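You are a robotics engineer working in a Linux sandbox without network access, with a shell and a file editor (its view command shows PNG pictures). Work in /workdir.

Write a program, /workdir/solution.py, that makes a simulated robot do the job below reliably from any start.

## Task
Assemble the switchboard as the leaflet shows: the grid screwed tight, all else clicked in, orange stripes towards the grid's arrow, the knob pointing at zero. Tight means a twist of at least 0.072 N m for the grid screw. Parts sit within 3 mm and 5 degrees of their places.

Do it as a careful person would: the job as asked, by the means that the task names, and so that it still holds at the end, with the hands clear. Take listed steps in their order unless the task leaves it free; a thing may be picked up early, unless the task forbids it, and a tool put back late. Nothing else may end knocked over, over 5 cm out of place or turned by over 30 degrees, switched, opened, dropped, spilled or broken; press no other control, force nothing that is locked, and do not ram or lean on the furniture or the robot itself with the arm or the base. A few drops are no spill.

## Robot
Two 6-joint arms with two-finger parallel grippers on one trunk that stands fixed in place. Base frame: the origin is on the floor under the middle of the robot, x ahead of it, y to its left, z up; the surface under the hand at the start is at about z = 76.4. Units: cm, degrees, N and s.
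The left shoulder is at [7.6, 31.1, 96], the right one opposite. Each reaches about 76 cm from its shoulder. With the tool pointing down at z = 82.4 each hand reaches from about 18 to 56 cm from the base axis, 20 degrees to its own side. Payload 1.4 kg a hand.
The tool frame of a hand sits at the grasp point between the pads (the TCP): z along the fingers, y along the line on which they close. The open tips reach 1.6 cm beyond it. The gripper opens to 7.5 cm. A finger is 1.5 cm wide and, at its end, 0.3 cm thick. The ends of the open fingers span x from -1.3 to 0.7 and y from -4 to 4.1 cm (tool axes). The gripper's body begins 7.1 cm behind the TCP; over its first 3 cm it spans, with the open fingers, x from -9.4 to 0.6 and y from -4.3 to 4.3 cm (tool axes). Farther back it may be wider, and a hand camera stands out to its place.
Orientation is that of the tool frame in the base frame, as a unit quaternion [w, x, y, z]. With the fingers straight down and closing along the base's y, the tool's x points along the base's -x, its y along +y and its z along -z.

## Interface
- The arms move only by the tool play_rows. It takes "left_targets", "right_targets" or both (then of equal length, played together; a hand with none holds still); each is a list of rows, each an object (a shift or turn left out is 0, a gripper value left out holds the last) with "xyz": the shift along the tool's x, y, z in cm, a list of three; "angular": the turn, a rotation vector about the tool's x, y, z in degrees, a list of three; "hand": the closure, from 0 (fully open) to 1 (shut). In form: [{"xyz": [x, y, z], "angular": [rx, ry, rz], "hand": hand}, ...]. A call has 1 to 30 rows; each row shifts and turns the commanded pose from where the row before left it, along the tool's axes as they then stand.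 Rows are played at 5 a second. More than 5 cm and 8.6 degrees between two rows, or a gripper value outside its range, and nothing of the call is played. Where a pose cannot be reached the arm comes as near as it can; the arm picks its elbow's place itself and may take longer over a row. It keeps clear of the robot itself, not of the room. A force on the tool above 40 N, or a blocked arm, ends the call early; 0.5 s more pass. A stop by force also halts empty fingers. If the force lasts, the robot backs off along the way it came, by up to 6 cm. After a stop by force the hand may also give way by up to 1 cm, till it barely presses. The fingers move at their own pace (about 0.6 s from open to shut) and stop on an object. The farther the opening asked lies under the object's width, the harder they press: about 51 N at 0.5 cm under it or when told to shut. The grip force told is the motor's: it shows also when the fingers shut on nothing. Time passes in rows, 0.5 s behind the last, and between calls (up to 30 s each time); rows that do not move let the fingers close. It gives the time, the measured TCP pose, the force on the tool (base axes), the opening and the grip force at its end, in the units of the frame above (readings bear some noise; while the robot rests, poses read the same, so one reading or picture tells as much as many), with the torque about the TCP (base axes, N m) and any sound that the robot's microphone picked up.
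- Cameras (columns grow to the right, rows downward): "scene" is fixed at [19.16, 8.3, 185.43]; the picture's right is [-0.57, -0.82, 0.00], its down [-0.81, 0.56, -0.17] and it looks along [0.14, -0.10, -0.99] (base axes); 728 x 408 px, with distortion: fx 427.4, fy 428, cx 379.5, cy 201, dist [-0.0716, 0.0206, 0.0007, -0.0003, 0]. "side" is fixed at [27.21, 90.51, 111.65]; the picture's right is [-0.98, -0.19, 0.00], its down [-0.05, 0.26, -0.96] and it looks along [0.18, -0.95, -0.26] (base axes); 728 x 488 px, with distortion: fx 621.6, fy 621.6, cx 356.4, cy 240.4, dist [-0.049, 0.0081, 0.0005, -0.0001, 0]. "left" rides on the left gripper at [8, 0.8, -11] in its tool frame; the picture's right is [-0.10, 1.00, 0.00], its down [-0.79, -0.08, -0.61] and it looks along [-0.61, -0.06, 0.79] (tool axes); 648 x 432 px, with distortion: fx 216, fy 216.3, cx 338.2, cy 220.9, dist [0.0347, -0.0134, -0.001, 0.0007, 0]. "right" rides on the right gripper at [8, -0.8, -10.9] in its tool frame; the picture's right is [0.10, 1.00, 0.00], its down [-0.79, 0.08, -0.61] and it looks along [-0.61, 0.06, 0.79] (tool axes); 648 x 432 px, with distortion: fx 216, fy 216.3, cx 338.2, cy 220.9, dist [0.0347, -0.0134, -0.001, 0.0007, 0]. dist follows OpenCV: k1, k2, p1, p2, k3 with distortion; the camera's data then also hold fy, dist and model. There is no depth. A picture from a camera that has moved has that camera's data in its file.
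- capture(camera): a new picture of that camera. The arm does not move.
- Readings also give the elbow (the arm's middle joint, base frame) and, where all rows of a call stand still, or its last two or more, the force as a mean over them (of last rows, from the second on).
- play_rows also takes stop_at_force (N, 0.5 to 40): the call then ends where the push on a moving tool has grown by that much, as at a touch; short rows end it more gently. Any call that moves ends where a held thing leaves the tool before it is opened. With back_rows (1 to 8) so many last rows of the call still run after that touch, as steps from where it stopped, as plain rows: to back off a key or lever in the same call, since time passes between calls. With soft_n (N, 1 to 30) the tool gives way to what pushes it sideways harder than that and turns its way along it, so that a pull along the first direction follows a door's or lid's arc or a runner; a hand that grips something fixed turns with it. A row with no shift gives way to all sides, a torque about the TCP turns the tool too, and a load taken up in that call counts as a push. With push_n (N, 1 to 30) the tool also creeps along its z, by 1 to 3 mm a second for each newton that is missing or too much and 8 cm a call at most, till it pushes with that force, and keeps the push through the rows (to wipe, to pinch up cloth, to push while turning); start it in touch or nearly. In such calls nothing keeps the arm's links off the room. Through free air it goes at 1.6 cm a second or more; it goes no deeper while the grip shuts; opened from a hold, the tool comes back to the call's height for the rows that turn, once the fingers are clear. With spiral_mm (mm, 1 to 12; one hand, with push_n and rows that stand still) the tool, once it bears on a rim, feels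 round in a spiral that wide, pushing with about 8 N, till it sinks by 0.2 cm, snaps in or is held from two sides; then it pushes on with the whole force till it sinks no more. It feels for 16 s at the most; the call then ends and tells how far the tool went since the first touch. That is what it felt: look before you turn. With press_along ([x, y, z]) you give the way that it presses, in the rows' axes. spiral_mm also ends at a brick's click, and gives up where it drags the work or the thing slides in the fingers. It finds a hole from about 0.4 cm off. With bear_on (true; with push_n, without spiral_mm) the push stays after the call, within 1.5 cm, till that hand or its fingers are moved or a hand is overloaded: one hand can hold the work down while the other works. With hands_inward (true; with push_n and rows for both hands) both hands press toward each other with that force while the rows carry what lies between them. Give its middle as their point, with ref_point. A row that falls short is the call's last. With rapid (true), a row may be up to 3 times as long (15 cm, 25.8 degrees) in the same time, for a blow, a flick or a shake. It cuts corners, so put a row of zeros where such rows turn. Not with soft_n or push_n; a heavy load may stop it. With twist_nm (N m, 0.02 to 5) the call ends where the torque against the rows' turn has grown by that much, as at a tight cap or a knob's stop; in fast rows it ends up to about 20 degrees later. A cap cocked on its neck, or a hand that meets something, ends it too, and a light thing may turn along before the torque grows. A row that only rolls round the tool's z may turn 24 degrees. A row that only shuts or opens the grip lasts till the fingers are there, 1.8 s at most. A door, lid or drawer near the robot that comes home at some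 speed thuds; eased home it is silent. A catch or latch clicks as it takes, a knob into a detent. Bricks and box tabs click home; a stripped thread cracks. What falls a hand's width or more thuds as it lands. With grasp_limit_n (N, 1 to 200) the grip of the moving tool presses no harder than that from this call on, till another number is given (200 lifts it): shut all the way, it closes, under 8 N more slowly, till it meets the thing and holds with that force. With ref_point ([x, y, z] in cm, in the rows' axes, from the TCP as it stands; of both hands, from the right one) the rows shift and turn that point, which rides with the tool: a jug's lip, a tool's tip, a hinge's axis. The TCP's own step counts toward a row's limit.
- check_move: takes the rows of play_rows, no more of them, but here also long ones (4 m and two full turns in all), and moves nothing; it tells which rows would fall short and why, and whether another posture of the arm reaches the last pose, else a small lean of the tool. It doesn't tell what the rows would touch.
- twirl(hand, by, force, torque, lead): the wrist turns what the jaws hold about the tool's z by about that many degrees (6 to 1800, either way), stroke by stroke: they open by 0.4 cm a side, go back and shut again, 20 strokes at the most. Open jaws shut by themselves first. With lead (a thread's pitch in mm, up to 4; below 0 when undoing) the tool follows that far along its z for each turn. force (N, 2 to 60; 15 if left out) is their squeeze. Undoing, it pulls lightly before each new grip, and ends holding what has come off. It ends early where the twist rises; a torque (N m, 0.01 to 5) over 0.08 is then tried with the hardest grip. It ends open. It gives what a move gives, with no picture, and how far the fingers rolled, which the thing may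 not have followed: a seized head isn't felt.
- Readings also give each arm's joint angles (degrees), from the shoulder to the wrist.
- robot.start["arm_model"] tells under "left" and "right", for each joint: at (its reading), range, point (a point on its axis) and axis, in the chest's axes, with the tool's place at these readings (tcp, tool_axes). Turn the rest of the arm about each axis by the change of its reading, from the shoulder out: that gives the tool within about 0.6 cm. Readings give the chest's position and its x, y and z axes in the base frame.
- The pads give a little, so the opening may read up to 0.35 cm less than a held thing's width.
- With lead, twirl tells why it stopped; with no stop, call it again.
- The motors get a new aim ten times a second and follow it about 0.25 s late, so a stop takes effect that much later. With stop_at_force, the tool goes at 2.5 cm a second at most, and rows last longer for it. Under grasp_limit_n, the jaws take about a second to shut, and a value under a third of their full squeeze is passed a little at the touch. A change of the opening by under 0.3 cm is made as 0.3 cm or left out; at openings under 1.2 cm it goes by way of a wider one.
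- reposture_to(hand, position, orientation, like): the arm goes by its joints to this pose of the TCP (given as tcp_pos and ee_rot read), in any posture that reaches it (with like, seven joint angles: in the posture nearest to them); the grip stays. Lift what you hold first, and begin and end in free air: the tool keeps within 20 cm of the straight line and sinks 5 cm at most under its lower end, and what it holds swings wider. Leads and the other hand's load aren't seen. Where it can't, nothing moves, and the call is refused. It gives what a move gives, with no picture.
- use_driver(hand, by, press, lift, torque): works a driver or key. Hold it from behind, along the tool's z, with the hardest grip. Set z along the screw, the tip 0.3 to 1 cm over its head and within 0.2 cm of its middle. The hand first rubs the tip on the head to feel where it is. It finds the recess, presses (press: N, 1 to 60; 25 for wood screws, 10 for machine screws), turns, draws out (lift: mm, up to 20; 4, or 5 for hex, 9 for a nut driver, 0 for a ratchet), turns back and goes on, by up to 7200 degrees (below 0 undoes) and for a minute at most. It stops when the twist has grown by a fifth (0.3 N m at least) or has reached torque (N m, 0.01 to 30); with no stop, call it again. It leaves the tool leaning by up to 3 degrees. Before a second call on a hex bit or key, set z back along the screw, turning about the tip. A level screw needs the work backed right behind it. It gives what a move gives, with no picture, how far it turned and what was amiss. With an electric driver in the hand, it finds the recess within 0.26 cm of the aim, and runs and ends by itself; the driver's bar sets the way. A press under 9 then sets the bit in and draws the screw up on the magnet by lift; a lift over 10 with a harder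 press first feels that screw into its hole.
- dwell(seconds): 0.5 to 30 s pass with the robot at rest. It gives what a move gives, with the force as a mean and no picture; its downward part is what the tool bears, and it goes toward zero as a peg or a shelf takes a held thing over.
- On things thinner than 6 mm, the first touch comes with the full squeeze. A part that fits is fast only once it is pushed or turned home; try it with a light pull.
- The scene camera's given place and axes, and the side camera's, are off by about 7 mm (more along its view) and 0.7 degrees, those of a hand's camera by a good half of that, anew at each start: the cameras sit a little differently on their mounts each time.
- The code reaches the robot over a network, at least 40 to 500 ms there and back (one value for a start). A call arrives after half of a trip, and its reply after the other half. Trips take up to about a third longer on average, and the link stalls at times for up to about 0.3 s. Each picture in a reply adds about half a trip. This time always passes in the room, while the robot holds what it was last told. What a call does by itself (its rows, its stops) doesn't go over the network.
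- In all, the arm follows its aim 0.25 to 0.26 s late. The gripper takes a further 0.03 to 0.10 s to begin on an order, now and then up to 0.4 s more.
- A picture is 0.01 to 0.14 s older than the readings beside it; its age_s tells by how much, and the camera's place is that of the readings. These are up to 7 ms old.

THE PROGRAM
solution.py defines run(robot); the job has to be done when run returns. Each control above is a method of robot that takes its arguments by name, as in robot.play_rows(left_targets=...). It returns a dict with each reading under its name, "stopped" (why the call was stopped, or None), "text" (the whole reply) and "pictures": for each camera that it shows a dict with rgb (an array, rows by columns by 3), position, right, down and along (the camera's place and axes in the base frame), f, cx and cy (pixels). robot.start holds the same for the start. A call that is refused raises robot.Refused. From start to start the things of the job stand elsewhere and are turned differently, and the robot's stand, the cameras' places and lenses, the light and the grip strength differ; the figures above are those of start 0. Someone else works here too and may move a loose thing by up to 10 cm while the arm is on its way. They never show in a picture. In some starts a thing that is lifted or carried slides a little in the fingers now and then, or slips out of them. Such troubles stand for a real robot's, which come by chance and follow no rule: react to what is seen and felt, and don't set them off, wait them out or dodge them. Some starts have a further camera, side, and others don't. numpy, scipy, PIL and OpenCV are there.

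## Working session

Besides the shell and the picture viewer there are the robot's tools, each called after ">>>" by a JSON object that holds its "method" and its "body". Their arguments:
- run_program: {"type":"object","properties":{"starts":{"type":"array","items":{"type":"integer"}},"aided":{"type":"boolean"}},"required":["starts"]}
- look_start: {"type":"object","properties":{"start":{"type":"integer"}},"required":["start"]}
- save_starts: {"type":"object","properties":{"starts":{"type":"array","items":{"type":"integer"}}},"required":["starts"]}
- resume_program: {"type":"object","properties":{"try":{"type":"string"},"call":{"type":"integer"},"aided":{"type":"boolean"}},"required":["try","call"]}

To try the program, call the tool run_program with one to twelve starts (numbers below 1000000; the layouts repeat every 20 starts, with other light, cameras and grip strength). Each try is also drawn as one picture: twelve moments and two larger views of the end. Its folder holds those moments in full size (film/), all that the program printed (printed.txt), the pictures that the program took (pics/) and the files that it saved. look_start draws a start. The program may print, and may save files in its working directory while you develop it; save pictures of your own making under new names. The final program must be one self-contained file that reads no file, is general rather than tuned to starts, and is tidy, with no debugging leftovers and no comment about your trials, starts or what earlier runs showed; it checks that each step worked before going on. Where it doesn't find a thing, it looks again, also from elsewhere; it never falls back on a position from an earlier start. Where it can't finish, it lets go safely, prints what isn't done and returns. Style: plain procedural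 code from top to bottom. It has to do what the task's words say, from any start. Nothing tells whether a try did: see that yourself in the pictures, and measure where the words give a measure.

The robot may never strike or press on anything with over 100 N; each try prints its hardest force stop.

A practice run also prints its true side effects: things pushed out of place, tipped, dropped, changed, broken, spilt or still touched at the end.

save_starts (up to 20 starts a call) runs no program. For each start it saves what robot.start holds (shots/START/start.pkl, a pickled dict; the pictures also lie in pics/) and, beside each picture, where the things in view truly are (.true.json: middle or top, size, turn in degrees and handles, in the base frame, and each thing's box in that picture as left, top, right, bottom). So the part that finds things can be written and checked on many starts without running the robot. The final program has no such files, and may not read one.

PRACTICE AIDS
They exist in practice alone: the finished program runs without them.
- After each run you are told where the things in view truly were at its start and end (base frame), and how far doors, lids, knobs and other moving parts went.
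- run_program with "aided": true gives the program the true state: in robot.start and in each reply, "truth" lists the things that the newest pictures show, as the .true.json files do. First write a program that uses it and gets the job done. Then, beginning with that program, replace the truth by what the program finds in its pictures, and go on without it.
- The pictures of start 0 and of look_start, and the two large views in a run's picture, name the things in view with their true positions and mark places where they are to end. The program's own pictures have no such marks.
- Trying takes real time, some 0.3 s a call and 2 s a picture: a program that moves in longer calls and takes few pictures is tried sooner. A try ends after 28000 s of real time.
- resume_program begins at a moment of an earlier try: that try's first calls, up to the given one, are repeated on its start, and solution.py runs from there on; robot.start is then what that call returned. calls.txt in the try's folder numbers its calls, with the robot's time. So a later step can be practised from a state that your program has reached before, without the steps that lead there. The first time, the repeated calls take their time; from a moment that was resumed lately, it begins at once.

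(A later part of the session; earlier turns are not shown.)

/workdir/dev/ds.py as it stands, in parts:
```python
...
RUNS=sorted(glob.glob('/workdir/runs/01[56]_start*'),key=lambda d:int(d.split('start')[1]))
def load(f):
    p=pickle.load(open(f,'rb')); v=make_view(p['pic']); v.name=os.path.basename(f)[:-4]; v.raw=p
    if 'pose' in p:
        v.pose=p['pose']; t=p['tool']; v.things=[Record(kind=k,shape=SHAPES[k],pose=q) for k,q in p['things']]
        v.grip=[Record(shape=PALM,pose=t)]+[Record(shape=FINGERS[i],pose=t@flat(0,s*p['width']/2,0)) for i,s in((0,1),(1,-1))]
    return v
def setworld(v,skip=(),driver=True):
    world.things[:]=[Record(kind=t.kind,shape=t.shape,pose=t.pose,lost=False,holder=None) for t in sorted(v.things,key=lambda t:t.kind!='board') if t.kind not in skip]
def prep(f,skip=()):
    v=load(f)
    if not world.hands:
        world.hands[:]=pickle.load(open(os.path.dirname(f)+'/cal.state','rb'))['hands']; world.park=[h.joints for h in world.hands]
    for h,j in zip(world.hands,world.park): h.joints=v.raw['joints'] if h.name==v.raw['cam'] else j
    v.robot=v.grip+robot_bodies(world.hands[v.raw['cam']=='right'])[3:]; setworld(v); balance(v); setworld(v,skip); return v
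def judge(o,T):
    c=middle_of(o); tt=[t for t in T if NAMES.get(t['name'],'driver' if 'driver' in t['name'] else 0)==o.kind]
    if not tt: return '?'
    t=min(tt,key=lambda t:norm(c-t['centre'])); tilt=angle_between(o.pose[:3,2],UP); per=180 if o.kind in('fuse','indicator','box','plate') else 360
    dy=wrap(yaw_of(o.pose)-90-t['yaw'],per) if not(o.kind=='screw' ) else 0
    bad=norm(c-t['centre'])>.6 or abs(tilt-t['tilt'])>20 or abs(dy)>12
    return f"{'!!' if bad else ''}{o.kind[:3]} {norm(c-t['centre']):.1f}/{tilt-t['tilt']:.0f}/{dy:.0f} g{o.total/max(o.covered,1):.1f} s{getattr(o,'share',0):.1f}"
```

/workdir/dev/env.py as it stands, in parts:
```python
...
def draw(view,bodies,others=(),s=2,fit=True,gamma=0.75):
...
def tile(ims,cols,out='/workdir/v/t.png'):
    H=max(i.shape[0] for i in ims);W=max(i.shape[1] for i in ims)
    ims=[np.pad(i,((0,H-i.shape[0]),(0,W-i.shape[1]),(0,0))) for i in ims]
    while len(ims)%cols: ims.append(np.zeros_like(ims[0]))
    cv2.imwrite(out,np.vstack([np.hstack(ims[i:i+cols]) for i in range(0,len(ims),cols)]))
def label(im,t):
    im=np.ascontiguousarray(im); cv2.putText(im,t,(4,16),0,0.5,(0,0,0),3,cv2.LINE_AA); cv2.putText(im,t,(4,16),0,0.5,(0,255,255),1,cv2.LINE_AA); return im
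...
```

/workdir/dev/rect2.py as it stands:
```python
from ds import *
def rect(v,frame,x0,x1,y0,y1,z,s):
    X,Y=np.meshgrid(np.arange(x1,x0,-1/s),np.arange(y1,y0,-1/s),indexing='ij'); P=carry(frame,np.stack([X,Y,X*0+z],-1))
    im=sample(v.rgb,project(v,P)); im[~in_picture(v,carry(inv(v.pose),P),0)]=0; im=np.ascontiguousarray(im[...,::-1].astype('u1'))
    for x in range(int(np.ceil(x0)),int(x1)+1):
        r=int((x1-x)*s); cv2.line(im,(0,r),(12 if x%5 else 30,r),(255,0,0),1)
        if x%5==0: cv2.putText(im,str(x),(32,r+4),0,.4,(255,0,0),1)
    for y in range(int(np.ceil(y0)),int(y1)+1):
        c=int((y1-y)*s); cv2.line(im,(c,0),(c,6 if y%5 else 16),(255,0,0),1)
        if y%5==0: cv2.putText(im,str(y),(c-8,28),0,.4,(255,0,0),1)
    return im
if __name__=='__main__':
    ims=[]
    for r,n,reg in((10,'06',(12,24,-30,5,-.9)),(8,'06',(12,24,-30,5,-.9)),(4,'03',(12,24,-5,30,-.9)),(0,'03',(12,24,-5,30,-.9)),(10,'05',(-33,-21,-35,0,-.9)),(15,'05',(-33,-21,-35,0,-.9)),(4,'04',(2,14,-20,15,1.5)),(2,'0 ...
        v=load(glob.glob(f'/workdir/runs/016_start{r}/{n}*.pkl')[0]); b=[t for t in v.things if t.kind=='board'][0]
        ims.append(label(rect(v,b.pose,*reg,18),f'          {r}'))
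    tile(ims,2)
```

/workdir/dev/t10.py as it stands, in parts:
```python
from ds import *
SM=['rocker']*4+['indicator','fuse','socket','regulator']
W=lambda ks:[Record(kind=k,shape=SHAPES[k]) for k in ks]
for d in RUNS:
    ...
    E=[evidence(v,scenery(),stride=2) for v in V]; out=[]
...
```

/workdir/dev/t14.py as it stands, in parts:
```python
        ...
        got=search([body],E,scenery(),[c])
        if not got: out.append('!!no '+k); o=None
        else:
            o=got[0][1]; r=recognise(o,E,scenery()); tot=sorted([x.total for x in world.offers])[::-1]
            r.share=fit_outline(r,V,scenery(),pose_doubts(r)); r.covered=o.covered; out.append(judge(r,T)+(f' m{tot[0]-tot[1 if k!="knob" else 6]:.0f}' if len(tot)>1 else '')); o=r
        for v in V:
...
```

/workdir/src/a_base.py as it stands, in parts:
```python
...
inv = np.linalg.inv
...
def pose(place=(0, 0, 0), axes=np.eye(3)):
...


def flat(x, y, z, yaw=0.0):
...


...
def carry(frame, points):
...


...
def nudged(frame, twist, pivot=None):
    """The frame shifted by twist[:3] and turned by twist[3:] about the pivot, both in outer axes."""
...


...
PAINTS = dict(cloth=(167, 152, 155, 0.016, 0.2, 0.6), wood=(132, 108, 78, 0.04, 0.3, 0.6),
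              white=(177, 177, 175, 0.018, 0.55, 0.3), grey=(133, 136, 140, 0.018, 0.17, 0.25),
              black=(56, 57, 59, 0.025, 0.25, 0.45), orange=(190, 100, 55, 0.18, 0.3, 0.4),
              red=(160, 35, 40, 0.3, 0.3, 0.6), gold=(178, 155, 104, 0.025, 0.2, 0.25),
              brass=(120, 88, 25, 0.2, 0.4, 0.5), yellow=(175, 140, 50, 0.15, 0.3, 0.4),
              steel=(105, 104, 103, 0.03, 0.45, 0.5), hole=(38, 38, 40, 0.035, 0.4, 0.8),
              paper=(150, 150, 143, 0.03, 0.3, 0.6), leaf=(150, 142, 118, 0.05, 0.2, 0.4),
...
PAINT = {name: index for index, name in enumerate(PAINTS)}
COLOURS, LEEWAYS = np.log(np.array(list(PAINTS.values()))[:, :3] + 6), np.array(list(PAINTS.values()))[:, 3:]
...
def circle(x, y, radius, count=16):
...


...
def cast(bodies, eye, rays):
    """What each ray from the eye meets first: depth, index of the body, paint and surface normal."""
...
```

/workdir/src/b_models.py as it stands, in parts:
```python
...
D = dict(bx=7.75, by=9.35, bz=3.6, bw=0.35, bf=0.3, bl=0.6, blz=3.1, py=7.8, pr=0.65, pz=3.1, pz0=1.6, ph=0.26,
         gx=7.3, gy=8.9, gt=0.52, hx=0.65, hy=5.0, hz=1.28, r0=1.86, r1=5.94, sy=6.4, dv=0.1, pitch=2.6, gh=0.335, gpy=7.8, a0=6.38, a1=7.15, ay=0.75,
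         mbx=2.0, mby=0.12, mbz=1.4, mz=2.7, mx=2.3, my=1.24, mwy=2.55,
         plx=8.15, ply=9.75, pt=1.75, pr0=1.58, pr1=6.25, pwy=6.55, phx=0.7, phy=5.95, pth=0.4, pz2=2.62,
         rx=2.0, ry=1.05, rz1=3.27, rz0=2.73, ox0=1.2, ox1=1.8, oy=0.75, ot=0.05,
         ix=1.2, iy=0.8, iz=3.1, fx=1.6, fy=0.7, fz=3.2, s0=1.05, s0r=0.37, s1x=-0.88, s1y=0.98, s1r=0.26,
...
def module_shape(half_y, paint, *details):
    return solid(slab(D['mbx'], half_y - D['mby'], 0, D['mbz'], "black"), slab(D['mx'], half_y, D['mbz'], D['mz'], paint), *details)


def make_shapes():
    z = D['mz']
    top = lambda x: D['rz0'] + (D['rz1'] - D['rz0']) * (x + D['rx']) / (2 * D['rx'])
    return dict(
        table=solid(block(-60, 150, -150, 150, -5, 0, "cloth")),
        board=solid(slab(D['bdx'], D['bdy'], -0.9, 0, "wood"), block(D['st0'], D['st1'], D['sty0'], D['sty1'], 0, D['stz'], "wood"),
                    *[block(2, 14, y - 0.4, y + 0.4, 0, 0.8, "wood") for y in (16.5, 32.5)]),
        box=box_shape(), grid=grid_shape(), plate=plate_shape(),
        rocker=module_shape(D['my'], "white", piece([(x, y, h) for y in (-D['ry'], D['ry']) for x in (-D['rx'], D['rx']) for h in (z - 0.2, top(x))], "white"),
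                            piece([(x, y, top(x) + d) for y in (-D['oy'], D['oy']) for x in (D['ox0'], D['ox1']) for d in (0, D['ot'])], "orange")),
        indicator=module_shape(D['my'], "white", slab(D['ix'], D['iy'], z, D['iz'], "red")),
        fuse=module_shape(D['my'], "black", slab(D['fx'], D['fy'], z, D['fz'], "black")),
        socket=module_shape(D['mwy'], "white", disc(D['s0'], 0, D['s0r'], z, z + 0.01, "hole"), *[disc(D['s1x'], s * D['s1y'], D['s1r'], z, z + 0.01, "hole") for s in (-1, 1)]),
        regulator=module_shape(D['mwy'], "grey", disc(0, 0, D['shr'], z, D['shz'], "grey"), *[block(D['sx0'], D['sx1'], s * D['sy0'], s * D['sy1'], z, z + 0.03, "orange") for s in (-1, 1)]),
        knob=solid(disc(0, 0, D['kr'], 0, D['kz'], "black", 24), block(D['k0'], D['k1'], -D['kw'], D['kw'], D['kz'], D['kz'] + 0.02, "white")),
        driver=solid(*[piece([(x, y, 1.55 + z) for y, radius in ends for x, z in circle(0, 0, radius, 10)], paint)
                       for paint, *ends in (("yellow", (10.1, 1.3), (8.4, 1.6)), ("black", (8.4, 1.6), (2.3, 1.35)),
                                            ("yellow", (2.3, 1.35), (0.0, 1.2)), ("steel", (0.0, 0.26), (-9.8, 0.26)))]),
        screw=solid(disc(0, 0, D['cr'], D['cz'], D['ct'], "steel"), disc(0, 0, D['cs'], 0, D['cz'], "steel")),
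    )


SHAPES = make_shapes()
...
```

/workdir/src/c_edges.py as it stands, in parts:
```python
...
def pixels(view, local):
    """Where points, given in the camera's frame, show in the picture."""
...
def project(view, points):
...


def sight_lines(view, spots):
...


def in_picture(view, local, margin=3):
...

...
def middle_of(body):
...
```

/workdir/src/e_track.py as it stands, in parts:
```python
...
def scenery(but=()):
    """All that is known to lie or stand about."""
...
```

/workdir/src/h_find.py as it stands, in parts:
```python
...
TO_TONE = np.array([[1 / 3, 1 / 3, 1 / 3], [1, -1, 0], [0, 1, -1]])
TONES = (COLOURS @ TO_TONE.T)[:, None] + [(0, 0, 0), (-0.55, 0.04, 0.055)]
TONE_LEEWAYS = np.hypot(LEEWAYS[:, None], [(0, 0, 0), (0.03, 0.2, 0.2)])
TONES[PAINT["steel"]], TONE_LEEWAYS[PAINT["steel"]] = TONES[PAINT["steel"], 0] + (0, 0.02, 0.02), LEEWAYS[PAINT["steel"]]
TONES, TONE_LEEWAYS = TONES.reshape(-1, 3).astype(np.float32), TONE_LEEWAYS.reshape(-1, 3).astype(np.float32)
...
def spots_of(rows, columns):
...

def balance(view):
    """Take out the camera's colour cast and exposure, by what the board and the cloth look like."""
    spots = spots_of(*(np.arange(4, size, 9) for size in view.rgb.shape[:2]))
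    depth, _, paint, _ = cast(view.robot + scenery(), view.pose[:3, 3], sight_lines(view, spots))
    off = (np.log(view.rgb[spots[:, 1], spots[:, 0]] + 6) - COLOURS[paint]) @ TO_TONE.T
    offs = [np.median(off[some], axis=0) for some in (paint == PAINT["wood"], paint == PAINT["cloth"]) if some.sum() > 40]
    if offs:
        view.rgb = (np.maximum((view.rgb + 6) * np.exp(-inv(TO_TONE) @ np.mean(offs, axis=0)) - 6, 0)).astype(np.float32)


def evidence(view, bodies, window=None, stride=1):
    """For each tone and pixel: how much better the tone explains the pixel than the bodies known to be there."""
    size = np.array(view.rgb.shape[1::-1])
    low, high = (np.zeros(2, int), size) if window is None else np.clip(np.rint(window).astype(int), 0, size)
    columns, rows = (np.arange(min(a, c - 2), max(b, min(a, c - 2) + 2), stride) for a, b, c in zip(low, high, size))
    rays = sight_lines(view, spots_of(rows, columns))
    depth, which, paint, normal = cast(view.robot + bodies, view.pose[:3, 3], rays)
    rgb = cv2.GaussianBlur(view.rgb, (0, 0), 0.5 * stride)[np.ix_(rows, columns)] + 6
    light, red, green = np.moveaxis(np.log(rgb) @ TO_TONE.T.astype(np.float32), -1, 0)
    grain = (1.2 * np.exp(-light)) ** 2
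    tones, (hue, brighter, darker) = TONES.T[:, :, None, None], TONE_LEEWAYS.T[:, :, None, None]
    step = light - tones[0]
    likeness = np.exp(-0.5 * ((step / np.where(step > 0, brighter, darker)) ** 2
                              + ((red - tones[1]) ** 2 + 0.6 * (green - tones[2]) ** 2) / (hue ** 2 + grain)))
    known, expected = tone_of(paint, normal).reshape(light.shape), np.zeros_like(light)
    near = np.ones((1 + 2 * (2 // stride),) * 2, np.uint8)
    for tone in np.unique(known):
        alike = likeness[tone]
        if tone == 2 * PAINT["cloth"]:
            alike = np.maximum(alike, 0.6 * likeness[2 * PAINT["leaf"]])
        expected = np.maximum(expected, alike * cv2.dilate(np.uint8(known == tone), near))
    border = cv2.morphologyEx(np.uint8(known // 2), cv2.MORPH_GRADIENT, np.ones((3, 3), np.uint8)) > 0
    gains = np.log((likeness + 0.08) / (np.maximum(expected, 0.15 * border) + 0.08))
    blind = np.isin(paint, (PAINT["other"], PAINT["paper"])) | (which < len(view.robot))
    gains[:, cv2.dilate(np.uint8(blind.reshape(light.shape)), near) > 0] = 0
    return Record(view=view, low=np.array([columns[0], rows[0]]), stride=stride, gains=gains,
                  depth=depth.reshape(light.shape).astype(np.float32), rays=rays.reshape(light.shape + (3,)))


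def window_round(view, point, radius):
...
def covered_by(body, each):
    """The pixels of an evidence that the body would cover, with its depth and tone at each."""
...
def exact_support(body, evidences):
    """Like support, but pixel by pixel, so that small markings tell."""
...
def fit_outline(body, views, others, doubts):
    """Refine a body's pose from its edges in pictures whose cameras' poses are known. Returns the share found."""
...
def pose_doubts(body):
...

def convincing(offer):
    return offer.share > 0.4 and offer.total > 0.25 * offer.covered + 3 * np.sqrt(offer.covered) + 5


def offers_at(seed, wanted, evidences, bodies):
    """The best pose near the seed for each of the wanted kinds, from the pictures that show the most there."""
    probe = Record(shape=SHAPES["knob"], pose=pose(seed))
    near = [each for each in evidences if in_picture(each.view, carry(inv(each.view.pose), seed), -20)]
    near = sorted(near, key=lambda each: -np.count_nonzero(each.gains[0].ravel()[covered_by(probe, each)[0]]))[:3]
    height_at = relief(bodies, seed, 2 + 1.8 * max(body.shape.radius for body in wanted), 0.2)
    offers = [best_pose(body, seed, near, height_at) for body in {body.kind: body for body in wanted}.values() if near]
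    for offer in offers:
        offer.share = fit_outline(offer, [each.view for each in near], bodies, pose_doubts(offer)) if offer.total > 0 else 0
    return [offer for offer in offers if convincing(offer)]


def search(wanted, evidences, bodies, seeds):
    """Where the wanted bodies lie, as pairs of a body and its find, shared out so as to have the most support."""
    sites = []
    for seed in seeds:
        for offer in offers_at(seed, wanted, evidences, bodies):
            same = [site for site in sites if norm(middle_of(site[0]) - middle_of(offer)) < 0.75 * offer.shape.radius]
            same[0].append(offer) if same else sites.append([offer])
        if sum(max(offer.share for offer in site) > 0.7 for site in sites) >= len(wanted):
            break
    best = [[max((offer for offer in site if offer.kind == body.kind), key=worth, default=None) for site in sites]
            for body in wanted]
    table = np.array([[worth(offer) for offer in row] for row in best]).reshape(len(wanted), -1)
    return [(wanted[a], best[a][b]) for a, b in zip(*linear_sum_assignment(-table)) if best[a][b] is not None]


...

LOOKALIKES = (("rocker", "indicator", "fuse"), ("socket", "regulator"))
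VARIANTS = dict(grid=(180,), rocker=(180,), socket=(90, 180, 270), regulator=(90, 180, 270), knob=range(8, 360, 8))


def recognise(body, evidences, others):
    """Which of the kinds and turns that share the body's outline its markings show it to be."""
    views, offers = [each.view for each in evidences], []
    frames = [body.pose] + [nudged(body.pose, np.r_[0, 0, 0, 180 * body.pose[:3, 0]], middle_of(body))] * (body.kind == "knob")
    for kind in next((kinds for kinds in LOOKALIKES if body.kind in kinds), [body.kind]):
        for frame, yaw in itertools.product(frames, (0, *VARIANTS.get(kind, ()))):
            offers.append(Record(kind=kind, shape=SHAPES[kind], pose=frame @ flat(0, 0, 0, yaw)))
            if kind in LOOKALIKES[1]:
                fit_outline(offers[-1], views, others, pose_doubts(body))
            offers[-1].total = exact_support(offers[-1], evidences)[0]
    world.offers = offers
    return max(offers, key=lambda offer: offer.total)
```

View /workdir/v/t.png

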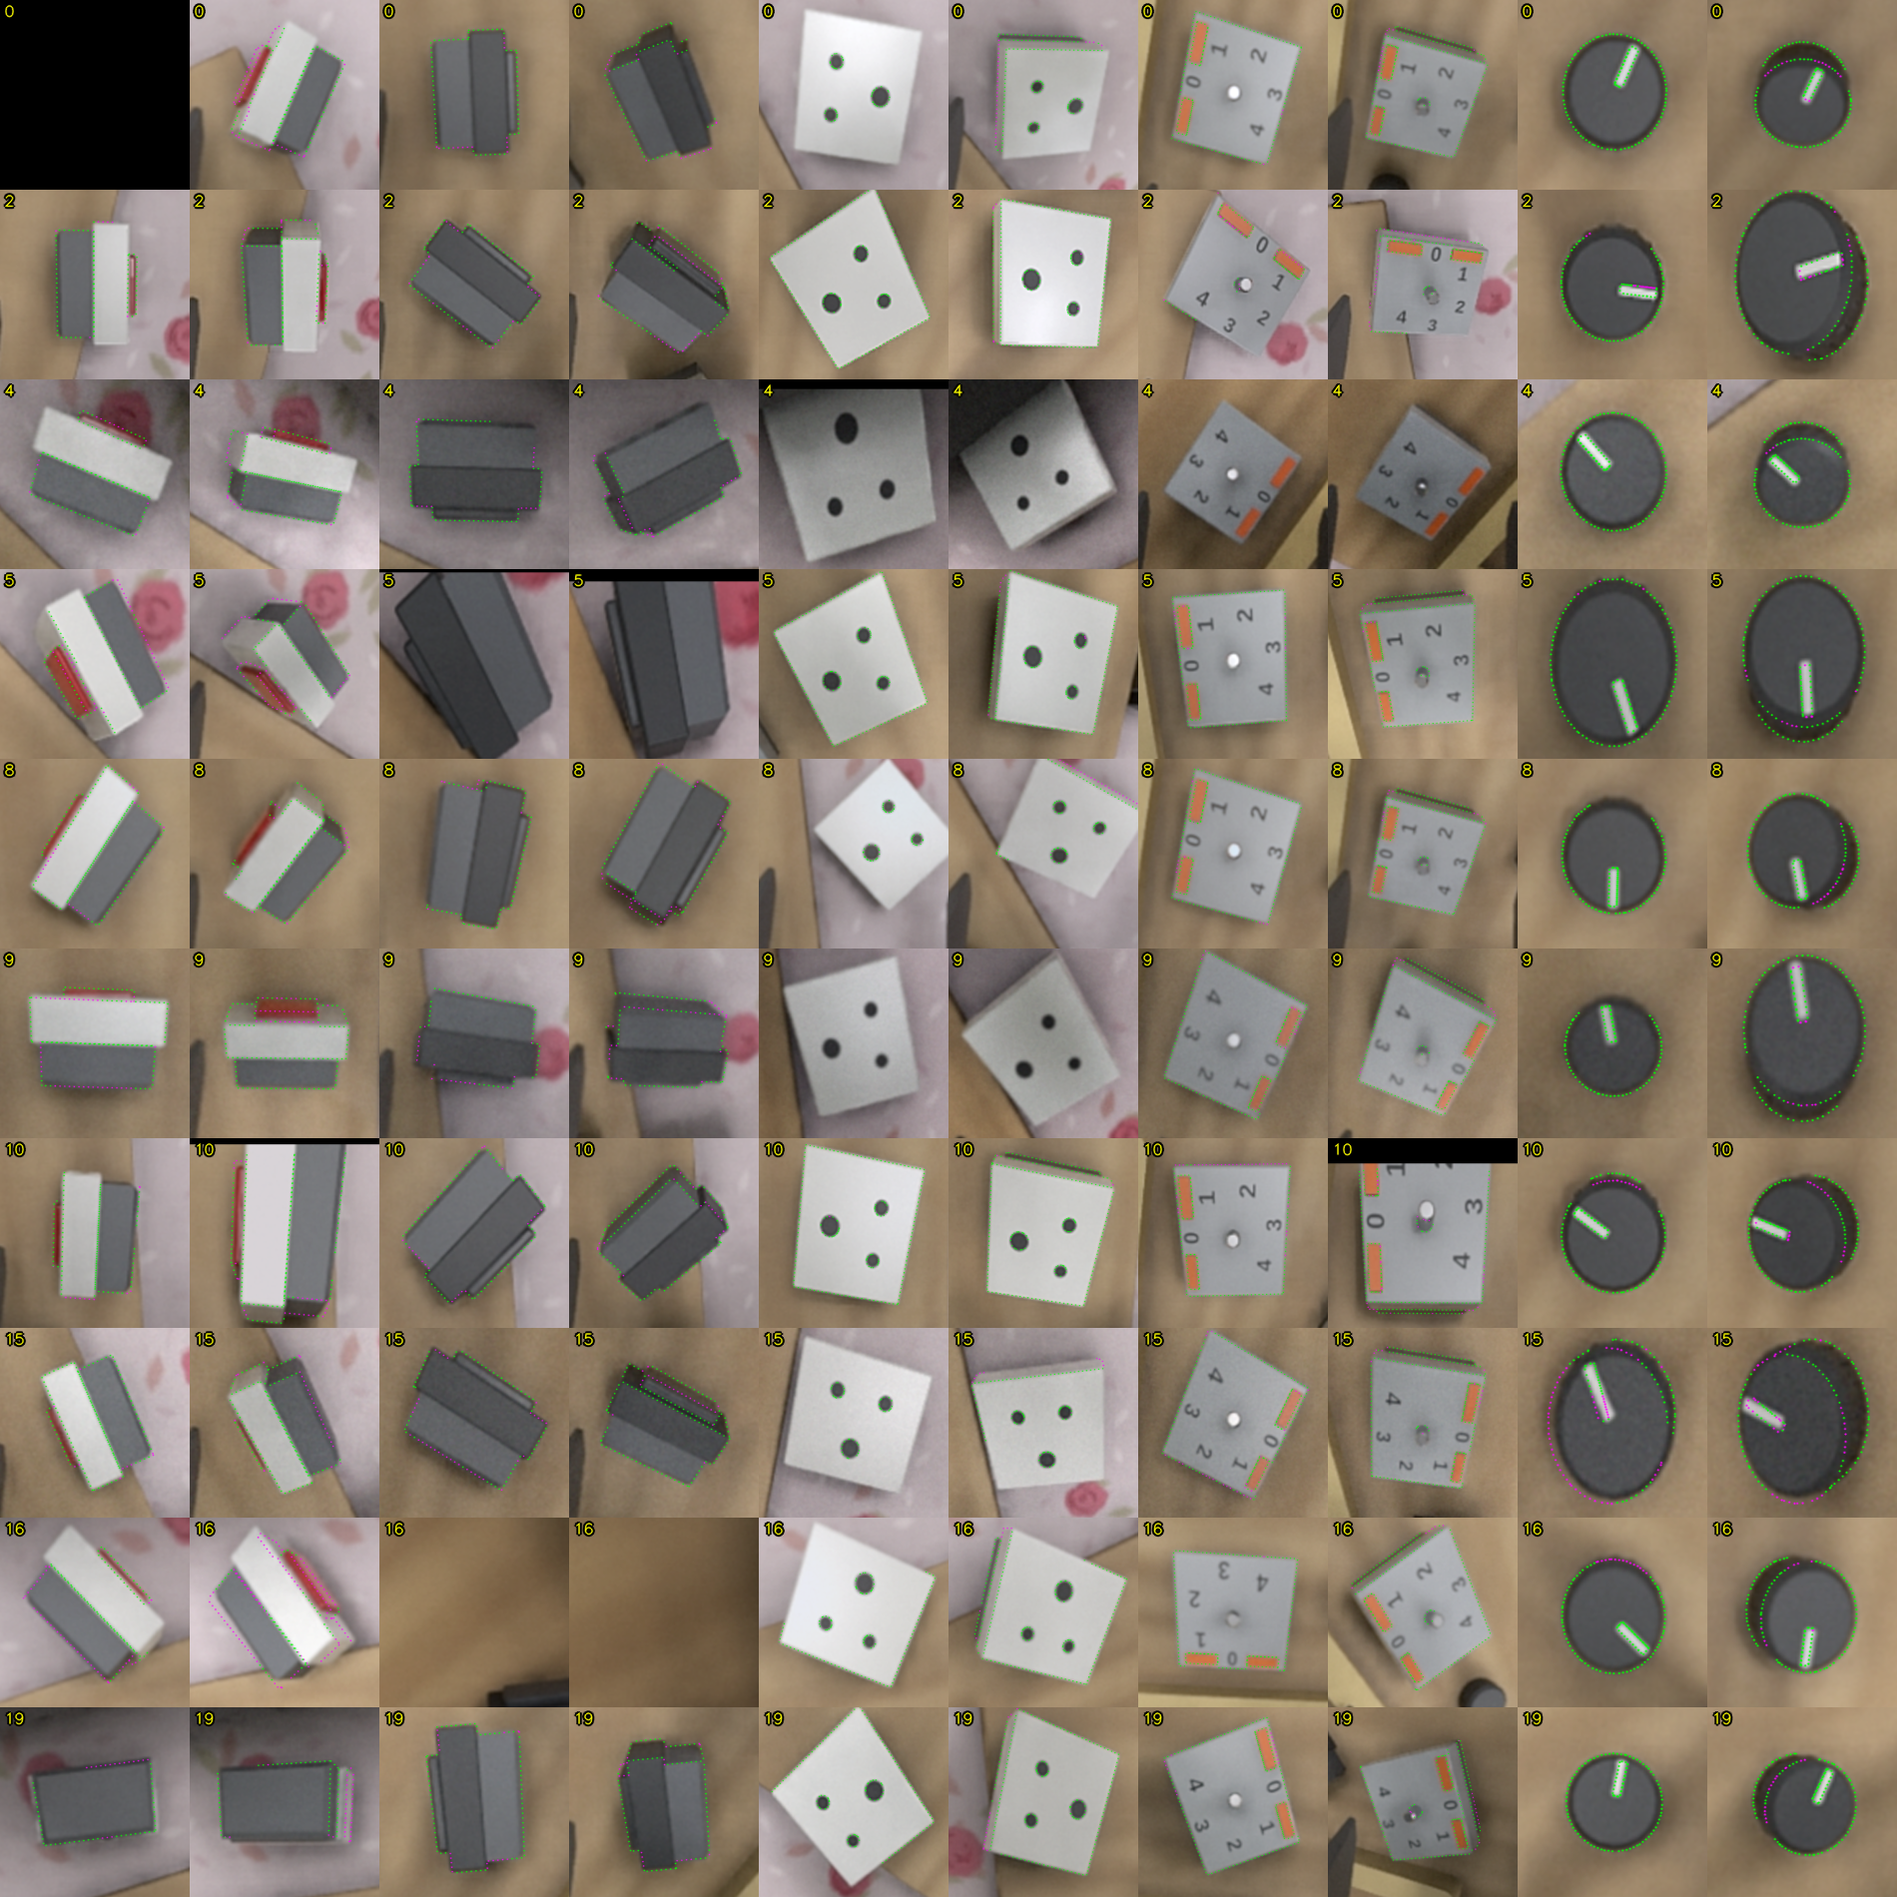

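```bash
cd /workdir && python3 - <<'EOF'
p='src/h_find.py'; s=open(p).read()
a=s.index("def balance"); b=s.index("def evidence")
s=s[:a]+'''def balance(view):
    """Take out the camera's colour cast and the uneven light, by what the board and the cloth look like."""
    rows, columns = (np.arange(4, size, 9) for size in view.rgb.shape[:2])
    paint = cast(view.robot + scenery(), view.pose[:3, 3], sight_lines(view, spots_of(rows, columns)))[2]
    off = (np.log(view.rgb[np.ix_(rows, columns)].reshape(-1, 3) + 6) - COLOURS[paint]) @ TO_TONE.T
    grounds = [some for some in (paint == PAINT["wood"], paint == PAINT["cloth"]) if some.sum() > 40]
    if not grounds:
        return
    usual = np.mean([np.median(off[some], axis=0) for some in grounds], axis=0)
    plain = np.any(grounds, axis=0) & (np.abs(off - usual) < (0.8, 0.08, 0.1)).all(1)
    sums = cv2.GaussianBlur(np.c_[plain * (off - usual)[:, 0], plain].reshape(len(rows), -1, 2), (0, 0), 4.5)
    light = cv2.resize(sums[..., 0] / (sums[..., 1] + 0.02), view.rgb.shape[1::-1])[..., None]
    view.rgb = np.maximum((view.rgb + 6) * np.exp(-light - inv(TO_TONE) @ usual) - 6, 0).astype(np.float32)


'''+s[b:]
open(p,'w').write(s)
p='src/a_base.py'; s=open(p).read()
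s=s.replace("black=(56, 57, 59, 0.025, 0.25, 0.45),","black=(56, 57, 59, 0.025, 0.25, 0.45), slate=(76, 78, 82, 0.025, 0.2, 0.4),\n             ")
open(p,'w').write(s)
p='src/b_models.py'; s=open(p).read()
s=s.replace("""0, D['mbz'], "black")""","""0, D['mbz'], "slate")""")
open(p,'w').write(s)
EOF
cd dev; cat > t15.py <<'EOF'
from rect2 import *
ims=[]
for r,n in((4,'03'),(0,'03'),(9,'05'),(16,'02')):
    v=prep(glob.glob(f'/workdir/runs/016_start{r}/{n}*.pkl')[0]); b=[t for t in v.things if t.kind=='board'][0]
    d=Record(shape=SHAPES['driver'],pose=b.pose@flat(7.5,0,0)); im=draw(v,[d],v.robot+scenery(),4,gamma=1); x,y=(project(v,middle_of(d))*4).astype(int)
    ims.append(np.pad(im,((400,400),(400,400),(0,0)))[y+40:y+760,x+40:x+760])
tile([cv2.resize(i,None,fx=.65,fy=.65,interpolation=cv2.INTER_AREA) for i in ims],4)
print([t for t in pickle.load(open('/workdir/runs/016_start4/truth.pk','rb')) if 'driver' in t['name']])
# colours of module bodies
from collections import defaultdict
C=defaultdict(list)
for d in RUNS:
    T=pickle.load(open(d+'/truth.pk','rb'))
    for k in('fuse','indicator','regulator','socket'):
        for f in sorted(glob.glob(d+f'/*{k}.pkl')):
            v=prep(f,{k}); t=[t for t in T if NAMES.get(t['name'])==k][0]; c=np.array(t['centre']); e=evidence(v,scenery(),window_round(v,c,5)); got=search([Record(kind=k,shape=SHAPES[k])],[e],scenery(),[c])
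            if not got: print('miss',f[-28:],carry(inv(v.pose),c),project(v,c)); continue
            at,_,tone=covered_by(got[0][1],e); r,cc=np.unravel_index(at,e.depth.shape); px=v.rgb[r+e.low[1],cc+e.low[0]]
            for tn in np.unique(tone):
                if (tone==tn).sum()>60: C[list(PAINTS)[tn//2],tn%2].append(np.log(np.median(px[tone==tn],0)+6)@TO_TONE.T-TONES[tn])
for k,x in sorted(C.items()): print(k,len(x),np.median(x,0),np.std(x,0),np.min(x,0)[0].round(2),np.max(x,0)[0].round(2))
EOF
python3 t15.py; grep -B1 -A1 -h "indicator right" ../runs/016_start0/log.txt | cut -c1-150;  grep -B1 -A1 -h "^fuse right" ../runs/016_start{5,16}/log.txt | cut -c1-150
```

```text
[{'name': 'cross screwdriver', 'centre': [47.8, 7.4, 78.8], 'size': [20.4, 3.4, 3.1], 'yaw': -89.0, 'tilt': 1, 'foot_top_z': [77.0, 80.6], 'handles': [[47.7, 13.1, 78.9]], 'box': [223, 297, 313, 361]}]
miss s/016_start0/11indicator.pkl [37.12 12.17 13.03] [738.68 406.83]
miss s/016_start0/18regulator.pkl [-0.72 -2.84 16.36] [328.71 183.3 ]
miss s/016_start2/18regulator.pkl [-0.77 -2.91 16.7 ] [328.17 183.1 ]
miss s/016_start4/18regulator.pkl [-0.77 -2.66 16.96] [328.33 186.88]
miss runs/016_start4/15socket.pkl [ -0.01 -10.32  13.54] [338.06  53.11]
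miss runs/016_start4/16socket.pkl [-0.63 -6.85 15.52] [329.45 124.71]
miss runs/016_start5/16socket.pkl [-0.2  -7.19 15.49] [335.46 119.73]
miss s/016_start8/18regulator.pkl [-0.77 -2.77 16.89] [328.38 185.42]
miss runs/016_start8/15socket.pkl [-0.65 -2.61 16.76] [329.77 187.19]
miss s/016_start9/17regulator.pkl [-0.64 -7.   15.34] [329.14 121.46]
miss runs/016_start9/15socket.pkl [-0.37 -7.15 15.83] [333.11 122.46]
miss /016_start10/18regulator.pkl [  0.12 -10.58  13.31] [340.29  45.74]
miss uns/016_start10/15socket.pkl [-0.36 -7.12 15.52] [333.15 120.89]
miss /runs/016_start15/14fuse.pkl [-1.03 -2.64 16.85] [324.98 186.95]
miss /016_start15/17regulator.pkl [-0.43 -6.87 15.34] [332.12 123.29]
miss uns/016_start15/16socket.pkl [-0.43 -6.79 15.94] [332.32 128.12]
miss /runs/016_start16/13fuse.pkl [-0.18 -6.91 15.52] [335.77 123.86]
miss /runs/016_start16/14fuse.pkl [ -0.07 -10.44  13.47] [337.1   50.18]
miss /016_start16/18regulator.pkl [-0.26 -6.69 15.68] [334.64 127.93]
miss uns/016_start16/16socket.pkl [-0.26 -6.7  15.49] [334.55 126.65]
miss /015_start19/11indicator.pkl [-0.73 -6.76 15.5 ] [328.02 125.85]
miss /015_start19/12indicator.pkl [-0.38 -6.81 15.4 ] [332.93 124.47]
miss /015_start19/18regulator.pkl [-0.94 -2.56 16.78] [326.12 187.92]
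('black', np.int64(0)) 17 [0.1  0.01 0.  ] [0.08 0.01 0.01] -0.13 0.15
('black', np.int64(1)) 9 [ 0.48  0.04 -0.01] [0.18 0.03 0.07] 0.19 0.67
('grey', np.int64(0)) 11 [0.12 0.01 0.01] [0.06 0.   0.  ] -0.01 0.16
('grey', np.int64(1)) 4 [0.22 0.06 0.07] [0.25 0.03 0.05] -0.3 0.37
('hole', np.int64(0)) 12 [0.41 0.   0.04] [0.54 0.02 0.02] 0.21 1.57
('orange', np.int64(0)) 11 [ 0.08  0.   -0.15] [0.06 0.02 0.05] -0.05 0.13
('red', np.int64(0)) 17 [ 0.17 -0.75  0.18] [0.21 0.23 0.08] -0.05 0.66
('red', np.int64(1)) 5 [ 0.68 -0.9   0.35] [0.19 0.2  0.14] 0.48 1.01
('slate', np.int64(0)) 34 [0.1  0.01 0.01] [0.07 0.01 0.01] -0.05 0.19
('slate', np.int64(1)) 19 [0.23 0.07 0.1 ] [0.22 0.05 0.09] -0.07 0.83
('white', np.int64(0)) 29 [ 0.12  0.   -0.  ] [0.07 0.01 0.01] -0.04 0.24
('white', np.int64(1)) 15 [ 0.22  0.04 -0.  ] [0.15 0.02 0.05] -0.22 0.39
0.72 False
indicator right t 39.4 grid:33/0.64 socket:61/0.66 knob:136/0.80 plate:145/0.41 board:121/0.53
0.73 True
indicator right t 43.8 plate:124/0.63 board:95/0.84
0.15 True
0.37 True
fuse right t 60.6 rocker:27/0.96 rocker:35/0.69 socket:109/0.99 regulator:87/0.90 knob:55/0.85 plate:119/0.80 board:167/0.93
1.71 True
fuse right t 63.8 socket:112/0.95 regulator:140/0.92 plate:271/0.80 board:111/0.85
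0.19 True
--
0.26 True
fuse right t 40.2 box:254/0.95 socket:132/0.83 knob:104/0.92 plate:48/0.90 board:130/0.88
1.76 True
fuse right t 42.2 box:267/0.96 grid:102/0.79 socket:49/0.71 regulator:148/0.82 knob:123/0.86 plate:107/0.85 board:101/0.99
0.23 True
```

View /workdir/v/t.png

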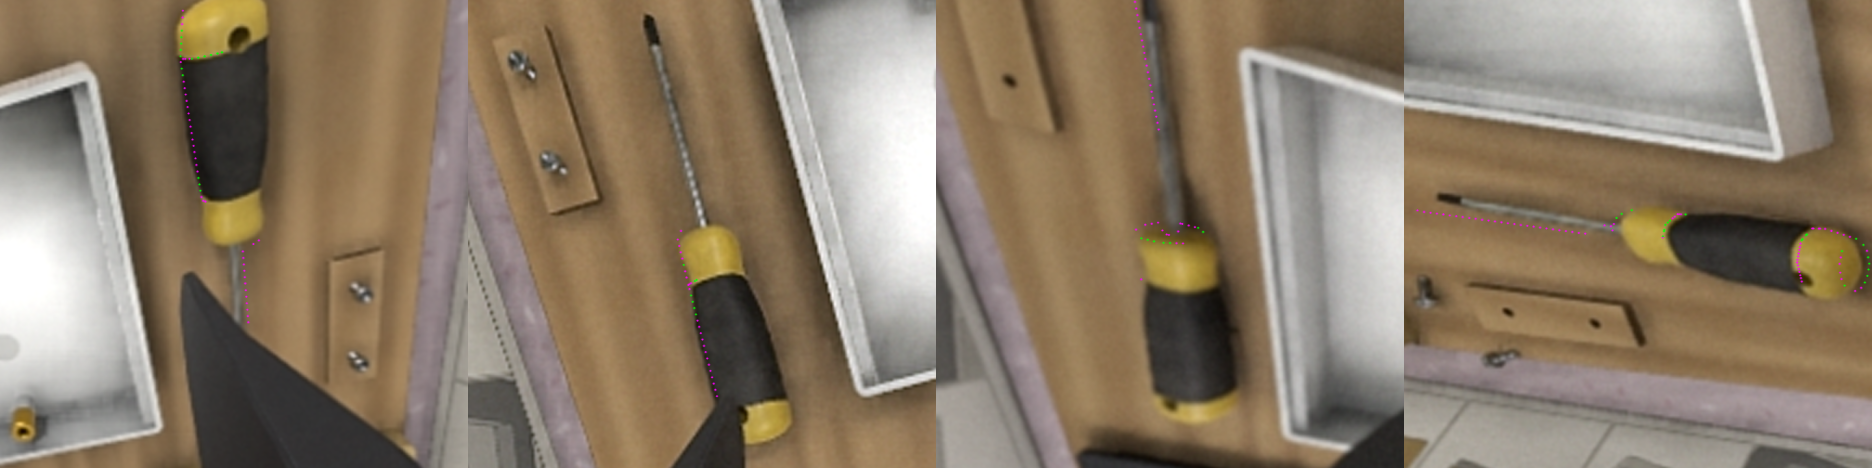

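```bash
cd /workdir && grep -n -B3 "False" runs/01[56]_*/log.txt | cut -c1-330; sed -n 20,26p runs/016_start0/calls.txt; python3 - <<'EOF'
import pickle,numpy as np
np.set_printoptions(suppress=True,precision=1)
for f in ('06survey','11indicator','07indicator','08indicator','12indicator'):
    try: p=pickle.load(open(f'/workdir/runs/016_start0/{f}.pkl','rb')); print(f,p['joints'],p['tool'][:3,3])
    except Exception as e: pass
EOF
ls runs/016_start0
```

```text
runs/016_start0/log.txt-20-2.48 True
runs/016_start0/log.txt-21-screw right t 37.8 grid:30/0.60 knob:135/0.76 plate:173/0.51 board:128/0.73
runs/016_start0/log.txt-22-    said: right hand out of reach, approached as far as the arm can: row 2 (row 2: the arm can't take that pose from this posture; short by 0.3 cm and 1.0 degrees)
runs/016_start0/log.txt:23:0.72 False
20 20.6 s play_rows
21 24.5 s play_rows
22 24.7 s capture
23 27.1 s play_rows
24 27.3 s capture
25 29.5 s play_rows
26 29.7 s capture
06survey [  34.9   45.2   56.8   74.1   19.1 -106.9] [51.2 -9.9 93.7]
11indicator [  28.4   73.2   22.7   64.3   -3.4 -111. ] [61.8 -3.4 84.7]
12indicator [ 24.7  39.2 101.9  64.9  18.3 -33.2] [ 32.2 -25.9  82.3]
01scene.pkl
02survey.pkl
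03survey.pkl
04survey.pkl
05survey.pkl
06survey.pkl
07screw.pkl
08screw.pkl
09screw.pkl
10screw.pkl
11indicator.pkl
12indicator.pkl
13fuse.pkl
14fuse.pkl
15socket.pkl
16socket.pkl
17regulator.pkl
18regulator.pkl
19knob.pkl
20knob.pkl
cal.state
calls.txt
film
film.png
log.txt
pics
printed.txt
solution.py
truth.pk
```

```bash
cd /workdir && python3 - <<'EOF'
p='src/h_find.py'; s=open(p).read()
s=s[:s.index("LOOKALIKES =")].rstrip()+"\n"
s=s.replace('''def convincing(offer):
    return offer.share > 0.4 and''','''VARIANTS = dict(grid=(180,), rocker=(180,), socket=(90, 180, 270), regulator=(90, 180, 270), knob=range(8, 360, 8))


def turned_right(offer, evidences, others):
    """Of the poses that share the offer's outline, the one that its markings speak for."""
    views, variants = [each.view for each in evidences], []
    fit_outline(offer, views, others, pose_doubts(offer))
    frames = [offer.pose] + [nudged(offer.pose, np.r_[0, 0, 0, 180 * offer.pose[:3, 0]], middle_of(offer))] * (offer.kind == "knob")
    for frame, yaw in itertools.product(frames, (0, *VARIANTS.get(offer.kind, ()))):
        variant = Record(kind=offer.kind, shape=offer.shape, pose=frame @ flat(0, 0, 0, yaw))
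        if offer.kind in ("socket", "regulator"):
            fit_outline(variant, views, others, pose_doubts(offer))
        variant.total, variant.covered = exact_support(variant, evidences)
        variants.append(variant)
    best = max(variants, key=lambda variant: variant.total + 4 * variant.pose[2, 2] * np.sqrt(offer.covered) * (offer.kind == "knob"))
    best.share = fit_outline(best, views, others, pose_doubts(offer))
    return best


def convincing(offer):
    return offer.share > (0.2 if offer.kind == "driver" else 0.35) and''')
s=s.replace('''    for offer in offers:
        offer.share = fit_outline(offer, [each.view for each in near], bodies, pose_doubts(offer)) if offer.total > 0 else 0
    return [offer for offer in offers if convincing(offer)]''','''    offers = [turned_right(offer, near, bodies) for offer in offers if offer.total > 0.2 * offer.covered]
    world.offers += offers
    return [offer for offer in offers if convincing(offer)]''')
s=s.replace('''    sites = []
''','''    sites = []
    world.offers = []
''')
open(p,'w').write(s)
p='src/a_base.py'; s=open(p).read()
s=s.replace("white=(177, 177, 175,","white=(190, 190, 188,").replace("grey=(133, 136, 140,","grey=(146, 149, 152,").replace("black=(56, 57, 59,","black=(60, 61, 63,").replace("slate=(76, 78, 82,","slate=(84, 85, 88,").replace("red=(160, 35, 40, 0.3, 0.3, 0.6)","red=(155, 55, 52, 0.35, 0.4, 0.5)").replace("hole=(38, 38, 40,","hole=(50, 50, 50,").replace("orange=(190, 100, 55,","orange=(195, 105, 65,")
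open(p,'w').write(s)
p='src/h_find.py'; s=open(p).read()
s=s.replace("(-0.55, 0.04, 0.055)","(-0.42, 0.07, 0.08)").replace("(0.03, 0.2, 0.2)])","(0.045, 0.2, 0.25)])")
open(p,'w').write(s)
p='src/b_models.py'; s=open(p).read()
s=s.replace('''(("yellow", (10.1, 1.3), (8.4, 1.6)), ("black", (8.4, 1.6), (2.3, 1.35)),
                                            ("yellow", (2.3, 1.35), (0.0, 1.2)), ("steel", (0.0, 0.26), (-9.8, 0.26)))''','''(("yellow", (10.1, 1.2), (8.4, 1.6)), ("black", (8.4, 1.6), (4.8, 1.6), (2.3, 1.2)),
                                            ("yellow", (2.3, 1.2), (0.1, 1.1)), ("steel", (0.1, 0.26), (-9.8, 0.26)))''')
open(p,'w').write(s)
p='dev/t14.py'; s=open(p).read()
s=s.replace("""o=got[0][1]; r=recognise(o,E,scenery()); tot=sorted([x.total for x in world.offers])[::-1]
            r.share=fit_outline(r,V,scenery(),pose_doubts(r)); r.covered=o.covered; out.append(judge(r,T)+(f' m{tot[0]-tot[1 if k!="knob" else 6]:.0f}' if len(tot)>1 else '')); o=r""","o=got[0][1]; out.append(judge(o,T))")
s=s.replace("out.append('!!no '+k); o=None","out.append('!!no '+k+str([judge(o,T) for o in world.offers])); o=None")
open(p,'w').write(s)
p='dev/ds.py'; s=open(p).read()
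s=s.replace("if not(o.kind=='screw' ) else 0","if not(o.kind=='screw' or t['tilt']>45) else 0")
s=s.replace("if t.kind not in skip]","if t.kind not in skip and t.kind!='screw']")
open(p,'w').write(s)
EOF
cd dev; (python3 t10.py > /tmp/a.txt &  python3 t14.py fuse indicator socket regulator knob | sed 's/ | /|/g' > /tmp/b.txt; wait); python3 - <<'EOF'
import re
for l in open('/tmp/a.txt'): print(l.split()[0],l.split()[1],*re.findall(r'!!no \w+|!!\w+ \S+ \S+ \S+',l), 'minshare',min(re.findall(r' s(0\.\d|1\.0)',l)))
print(open('/tmp/b.txt').read())
EOF
```

```text
0 17.6s minshare 0.5
2 13.1s minshare 0.5
4 12.6s minshare 0.5
5 12.3s minshare 0.5
8 11.9s minshare 0.5
9 13.4s minshare 0.5
10 12.7s minshare 0.6
15 14.3s minshare 0.4
16 18.8s !!kno 0.5/84/176 g1.1 s0.4 minshare 0.4
19 27.7s !!kno 0.4/93/-100 g1.3 s0.4 minshare 0.4
0|4.1s|ind 0.2/-3/0 g1.9 s0.6|fus 0.1/-3/0 g1.9 s0.9|soc 0.1/2/-0 g2.2 s0.8|reg 0.0/2/-0 g2.1 s1.0|kno 0.0/3/1 g1.6 s0.9
2|3.6s|ind 0.1/3/0 g2.1 s0.9|fus 0.1/-1/0 g2.0 s0.8|soc 0.0/2/-0 g2.2 s1.0|reg 0.1/-0/1 g1.8 s0.8|kno 0.1/1/2 g1.9 s0.8
4|3.9s|ind 0.2/-0/0 g2.1 s0.8|fus 0.0/-1/0 g2.0 s0.8|!!no socket['!!soc 0.4/5/-116 g1.4 s0.2']|reg 0.0/2/0 g1.9 s0.9|kno 0.0/2/-0 g1.7 s1.0
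5|4.0s|ind 0.1/2/0 g1.9 s0.6|fus 0.0/-2/0 g2.2 s0.9|soc 0.0/1/-0 g2.3 s1.0|reg 0.1/2/-0 g2.1 s0.9|kno 0.0/1/-0 g1.9 s1.0
8|3.8s|ind 0.1/2/0 g2.1 s0.9|fus 0.1/-3/0 g2.0 s0.8|!!soc 1.8/-9/7 g2.0 s0.8|reg 0.0/2/-0 g2.0 s1.0|kno 0.0/1/-1 g1.5 s0.9
9|3.6s|ind 0.1/-1/0 g2.1 s0.8|fus 0.1/-1/0 g1.9 s0.7|soc 0.1/2/-0 g2.1 s0.8|reg 0.0/2/0 g2.1 s0.9|kno 0.0/1/-1 g1.7 s0.9
10|3.9s|ind 0.2/1/0 g1.8 s0.9|fus 0.1/-1/0 g2.1 s0.9|soc 0.1/1/-0 g2.3 s1.0|reg 0.1/3/0 g2.0 s0.8|kno 0.1/10/-8 g1.6 s0.7
15|4.1s|ind 0.1/1/0 g2.0 s0.9|fus 0.1/-1/0 g1.9 s0.9|soc 0.1/2/-0 g2.2 s0.9|reg 0.0/2/1 g2.0 s0.9|kno 0.0/1/2 g1.7 s0.9
16|4.2s|ind 0.2/-2/0 g1.9 s0.7|!!no fuse['!!fus 4.6/3/0 g1.3 s0.1']|soc 0.0/1/0 g2.2 s1.0|reg 0.0/2/0 g2.1 s0.9|kno 0.1/1/1 g1.7 s0.9
19|3.7s|ind 0.1/-1/0 g2.0 s0.6|fus 0.1/-1/0 g2.1 s0.9|soc 0.0/2/0 g2.2 s0.9|reg 0.1/1/1 g2.0 s0.9|kno 0.1/1/-2 g1.7 s0.9
```

```bash
cd /workdir/dev && cat > t16.py <<'EOF'
from ds import *
ims=[]
for f in ['016_start4/15socket','016_start4/16socket','016_start4/11indicator','016_start16/15socket','015_start19/11indicator','015_start19/12indicator']:
    v=prep(f'/workdir/runs/{f}.pkl'); im=(255*(np.clip(v.rgb[...,::-1],0,255)/255)**.55).astype('u1').copy()
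    for x,z,c in((17.2,87,(0,255,0)),(17.2,79.7,(0,0,255))):
        P=np.c_[np.full(90,x),np.arange(-45,45),np.full(90,z)]; l=carry(inv(v.pose),P)
        for p in pixels(v,l)[in_picture(v,l)]: cv2.circle(im,tuple(p.astype(int)),1,c,-1)
    ims.append(label(im,f+str(v.pose[:3,3].round())))
tile(ims,3)
EOF
python3 t16.py
```

```text
(no output)
```

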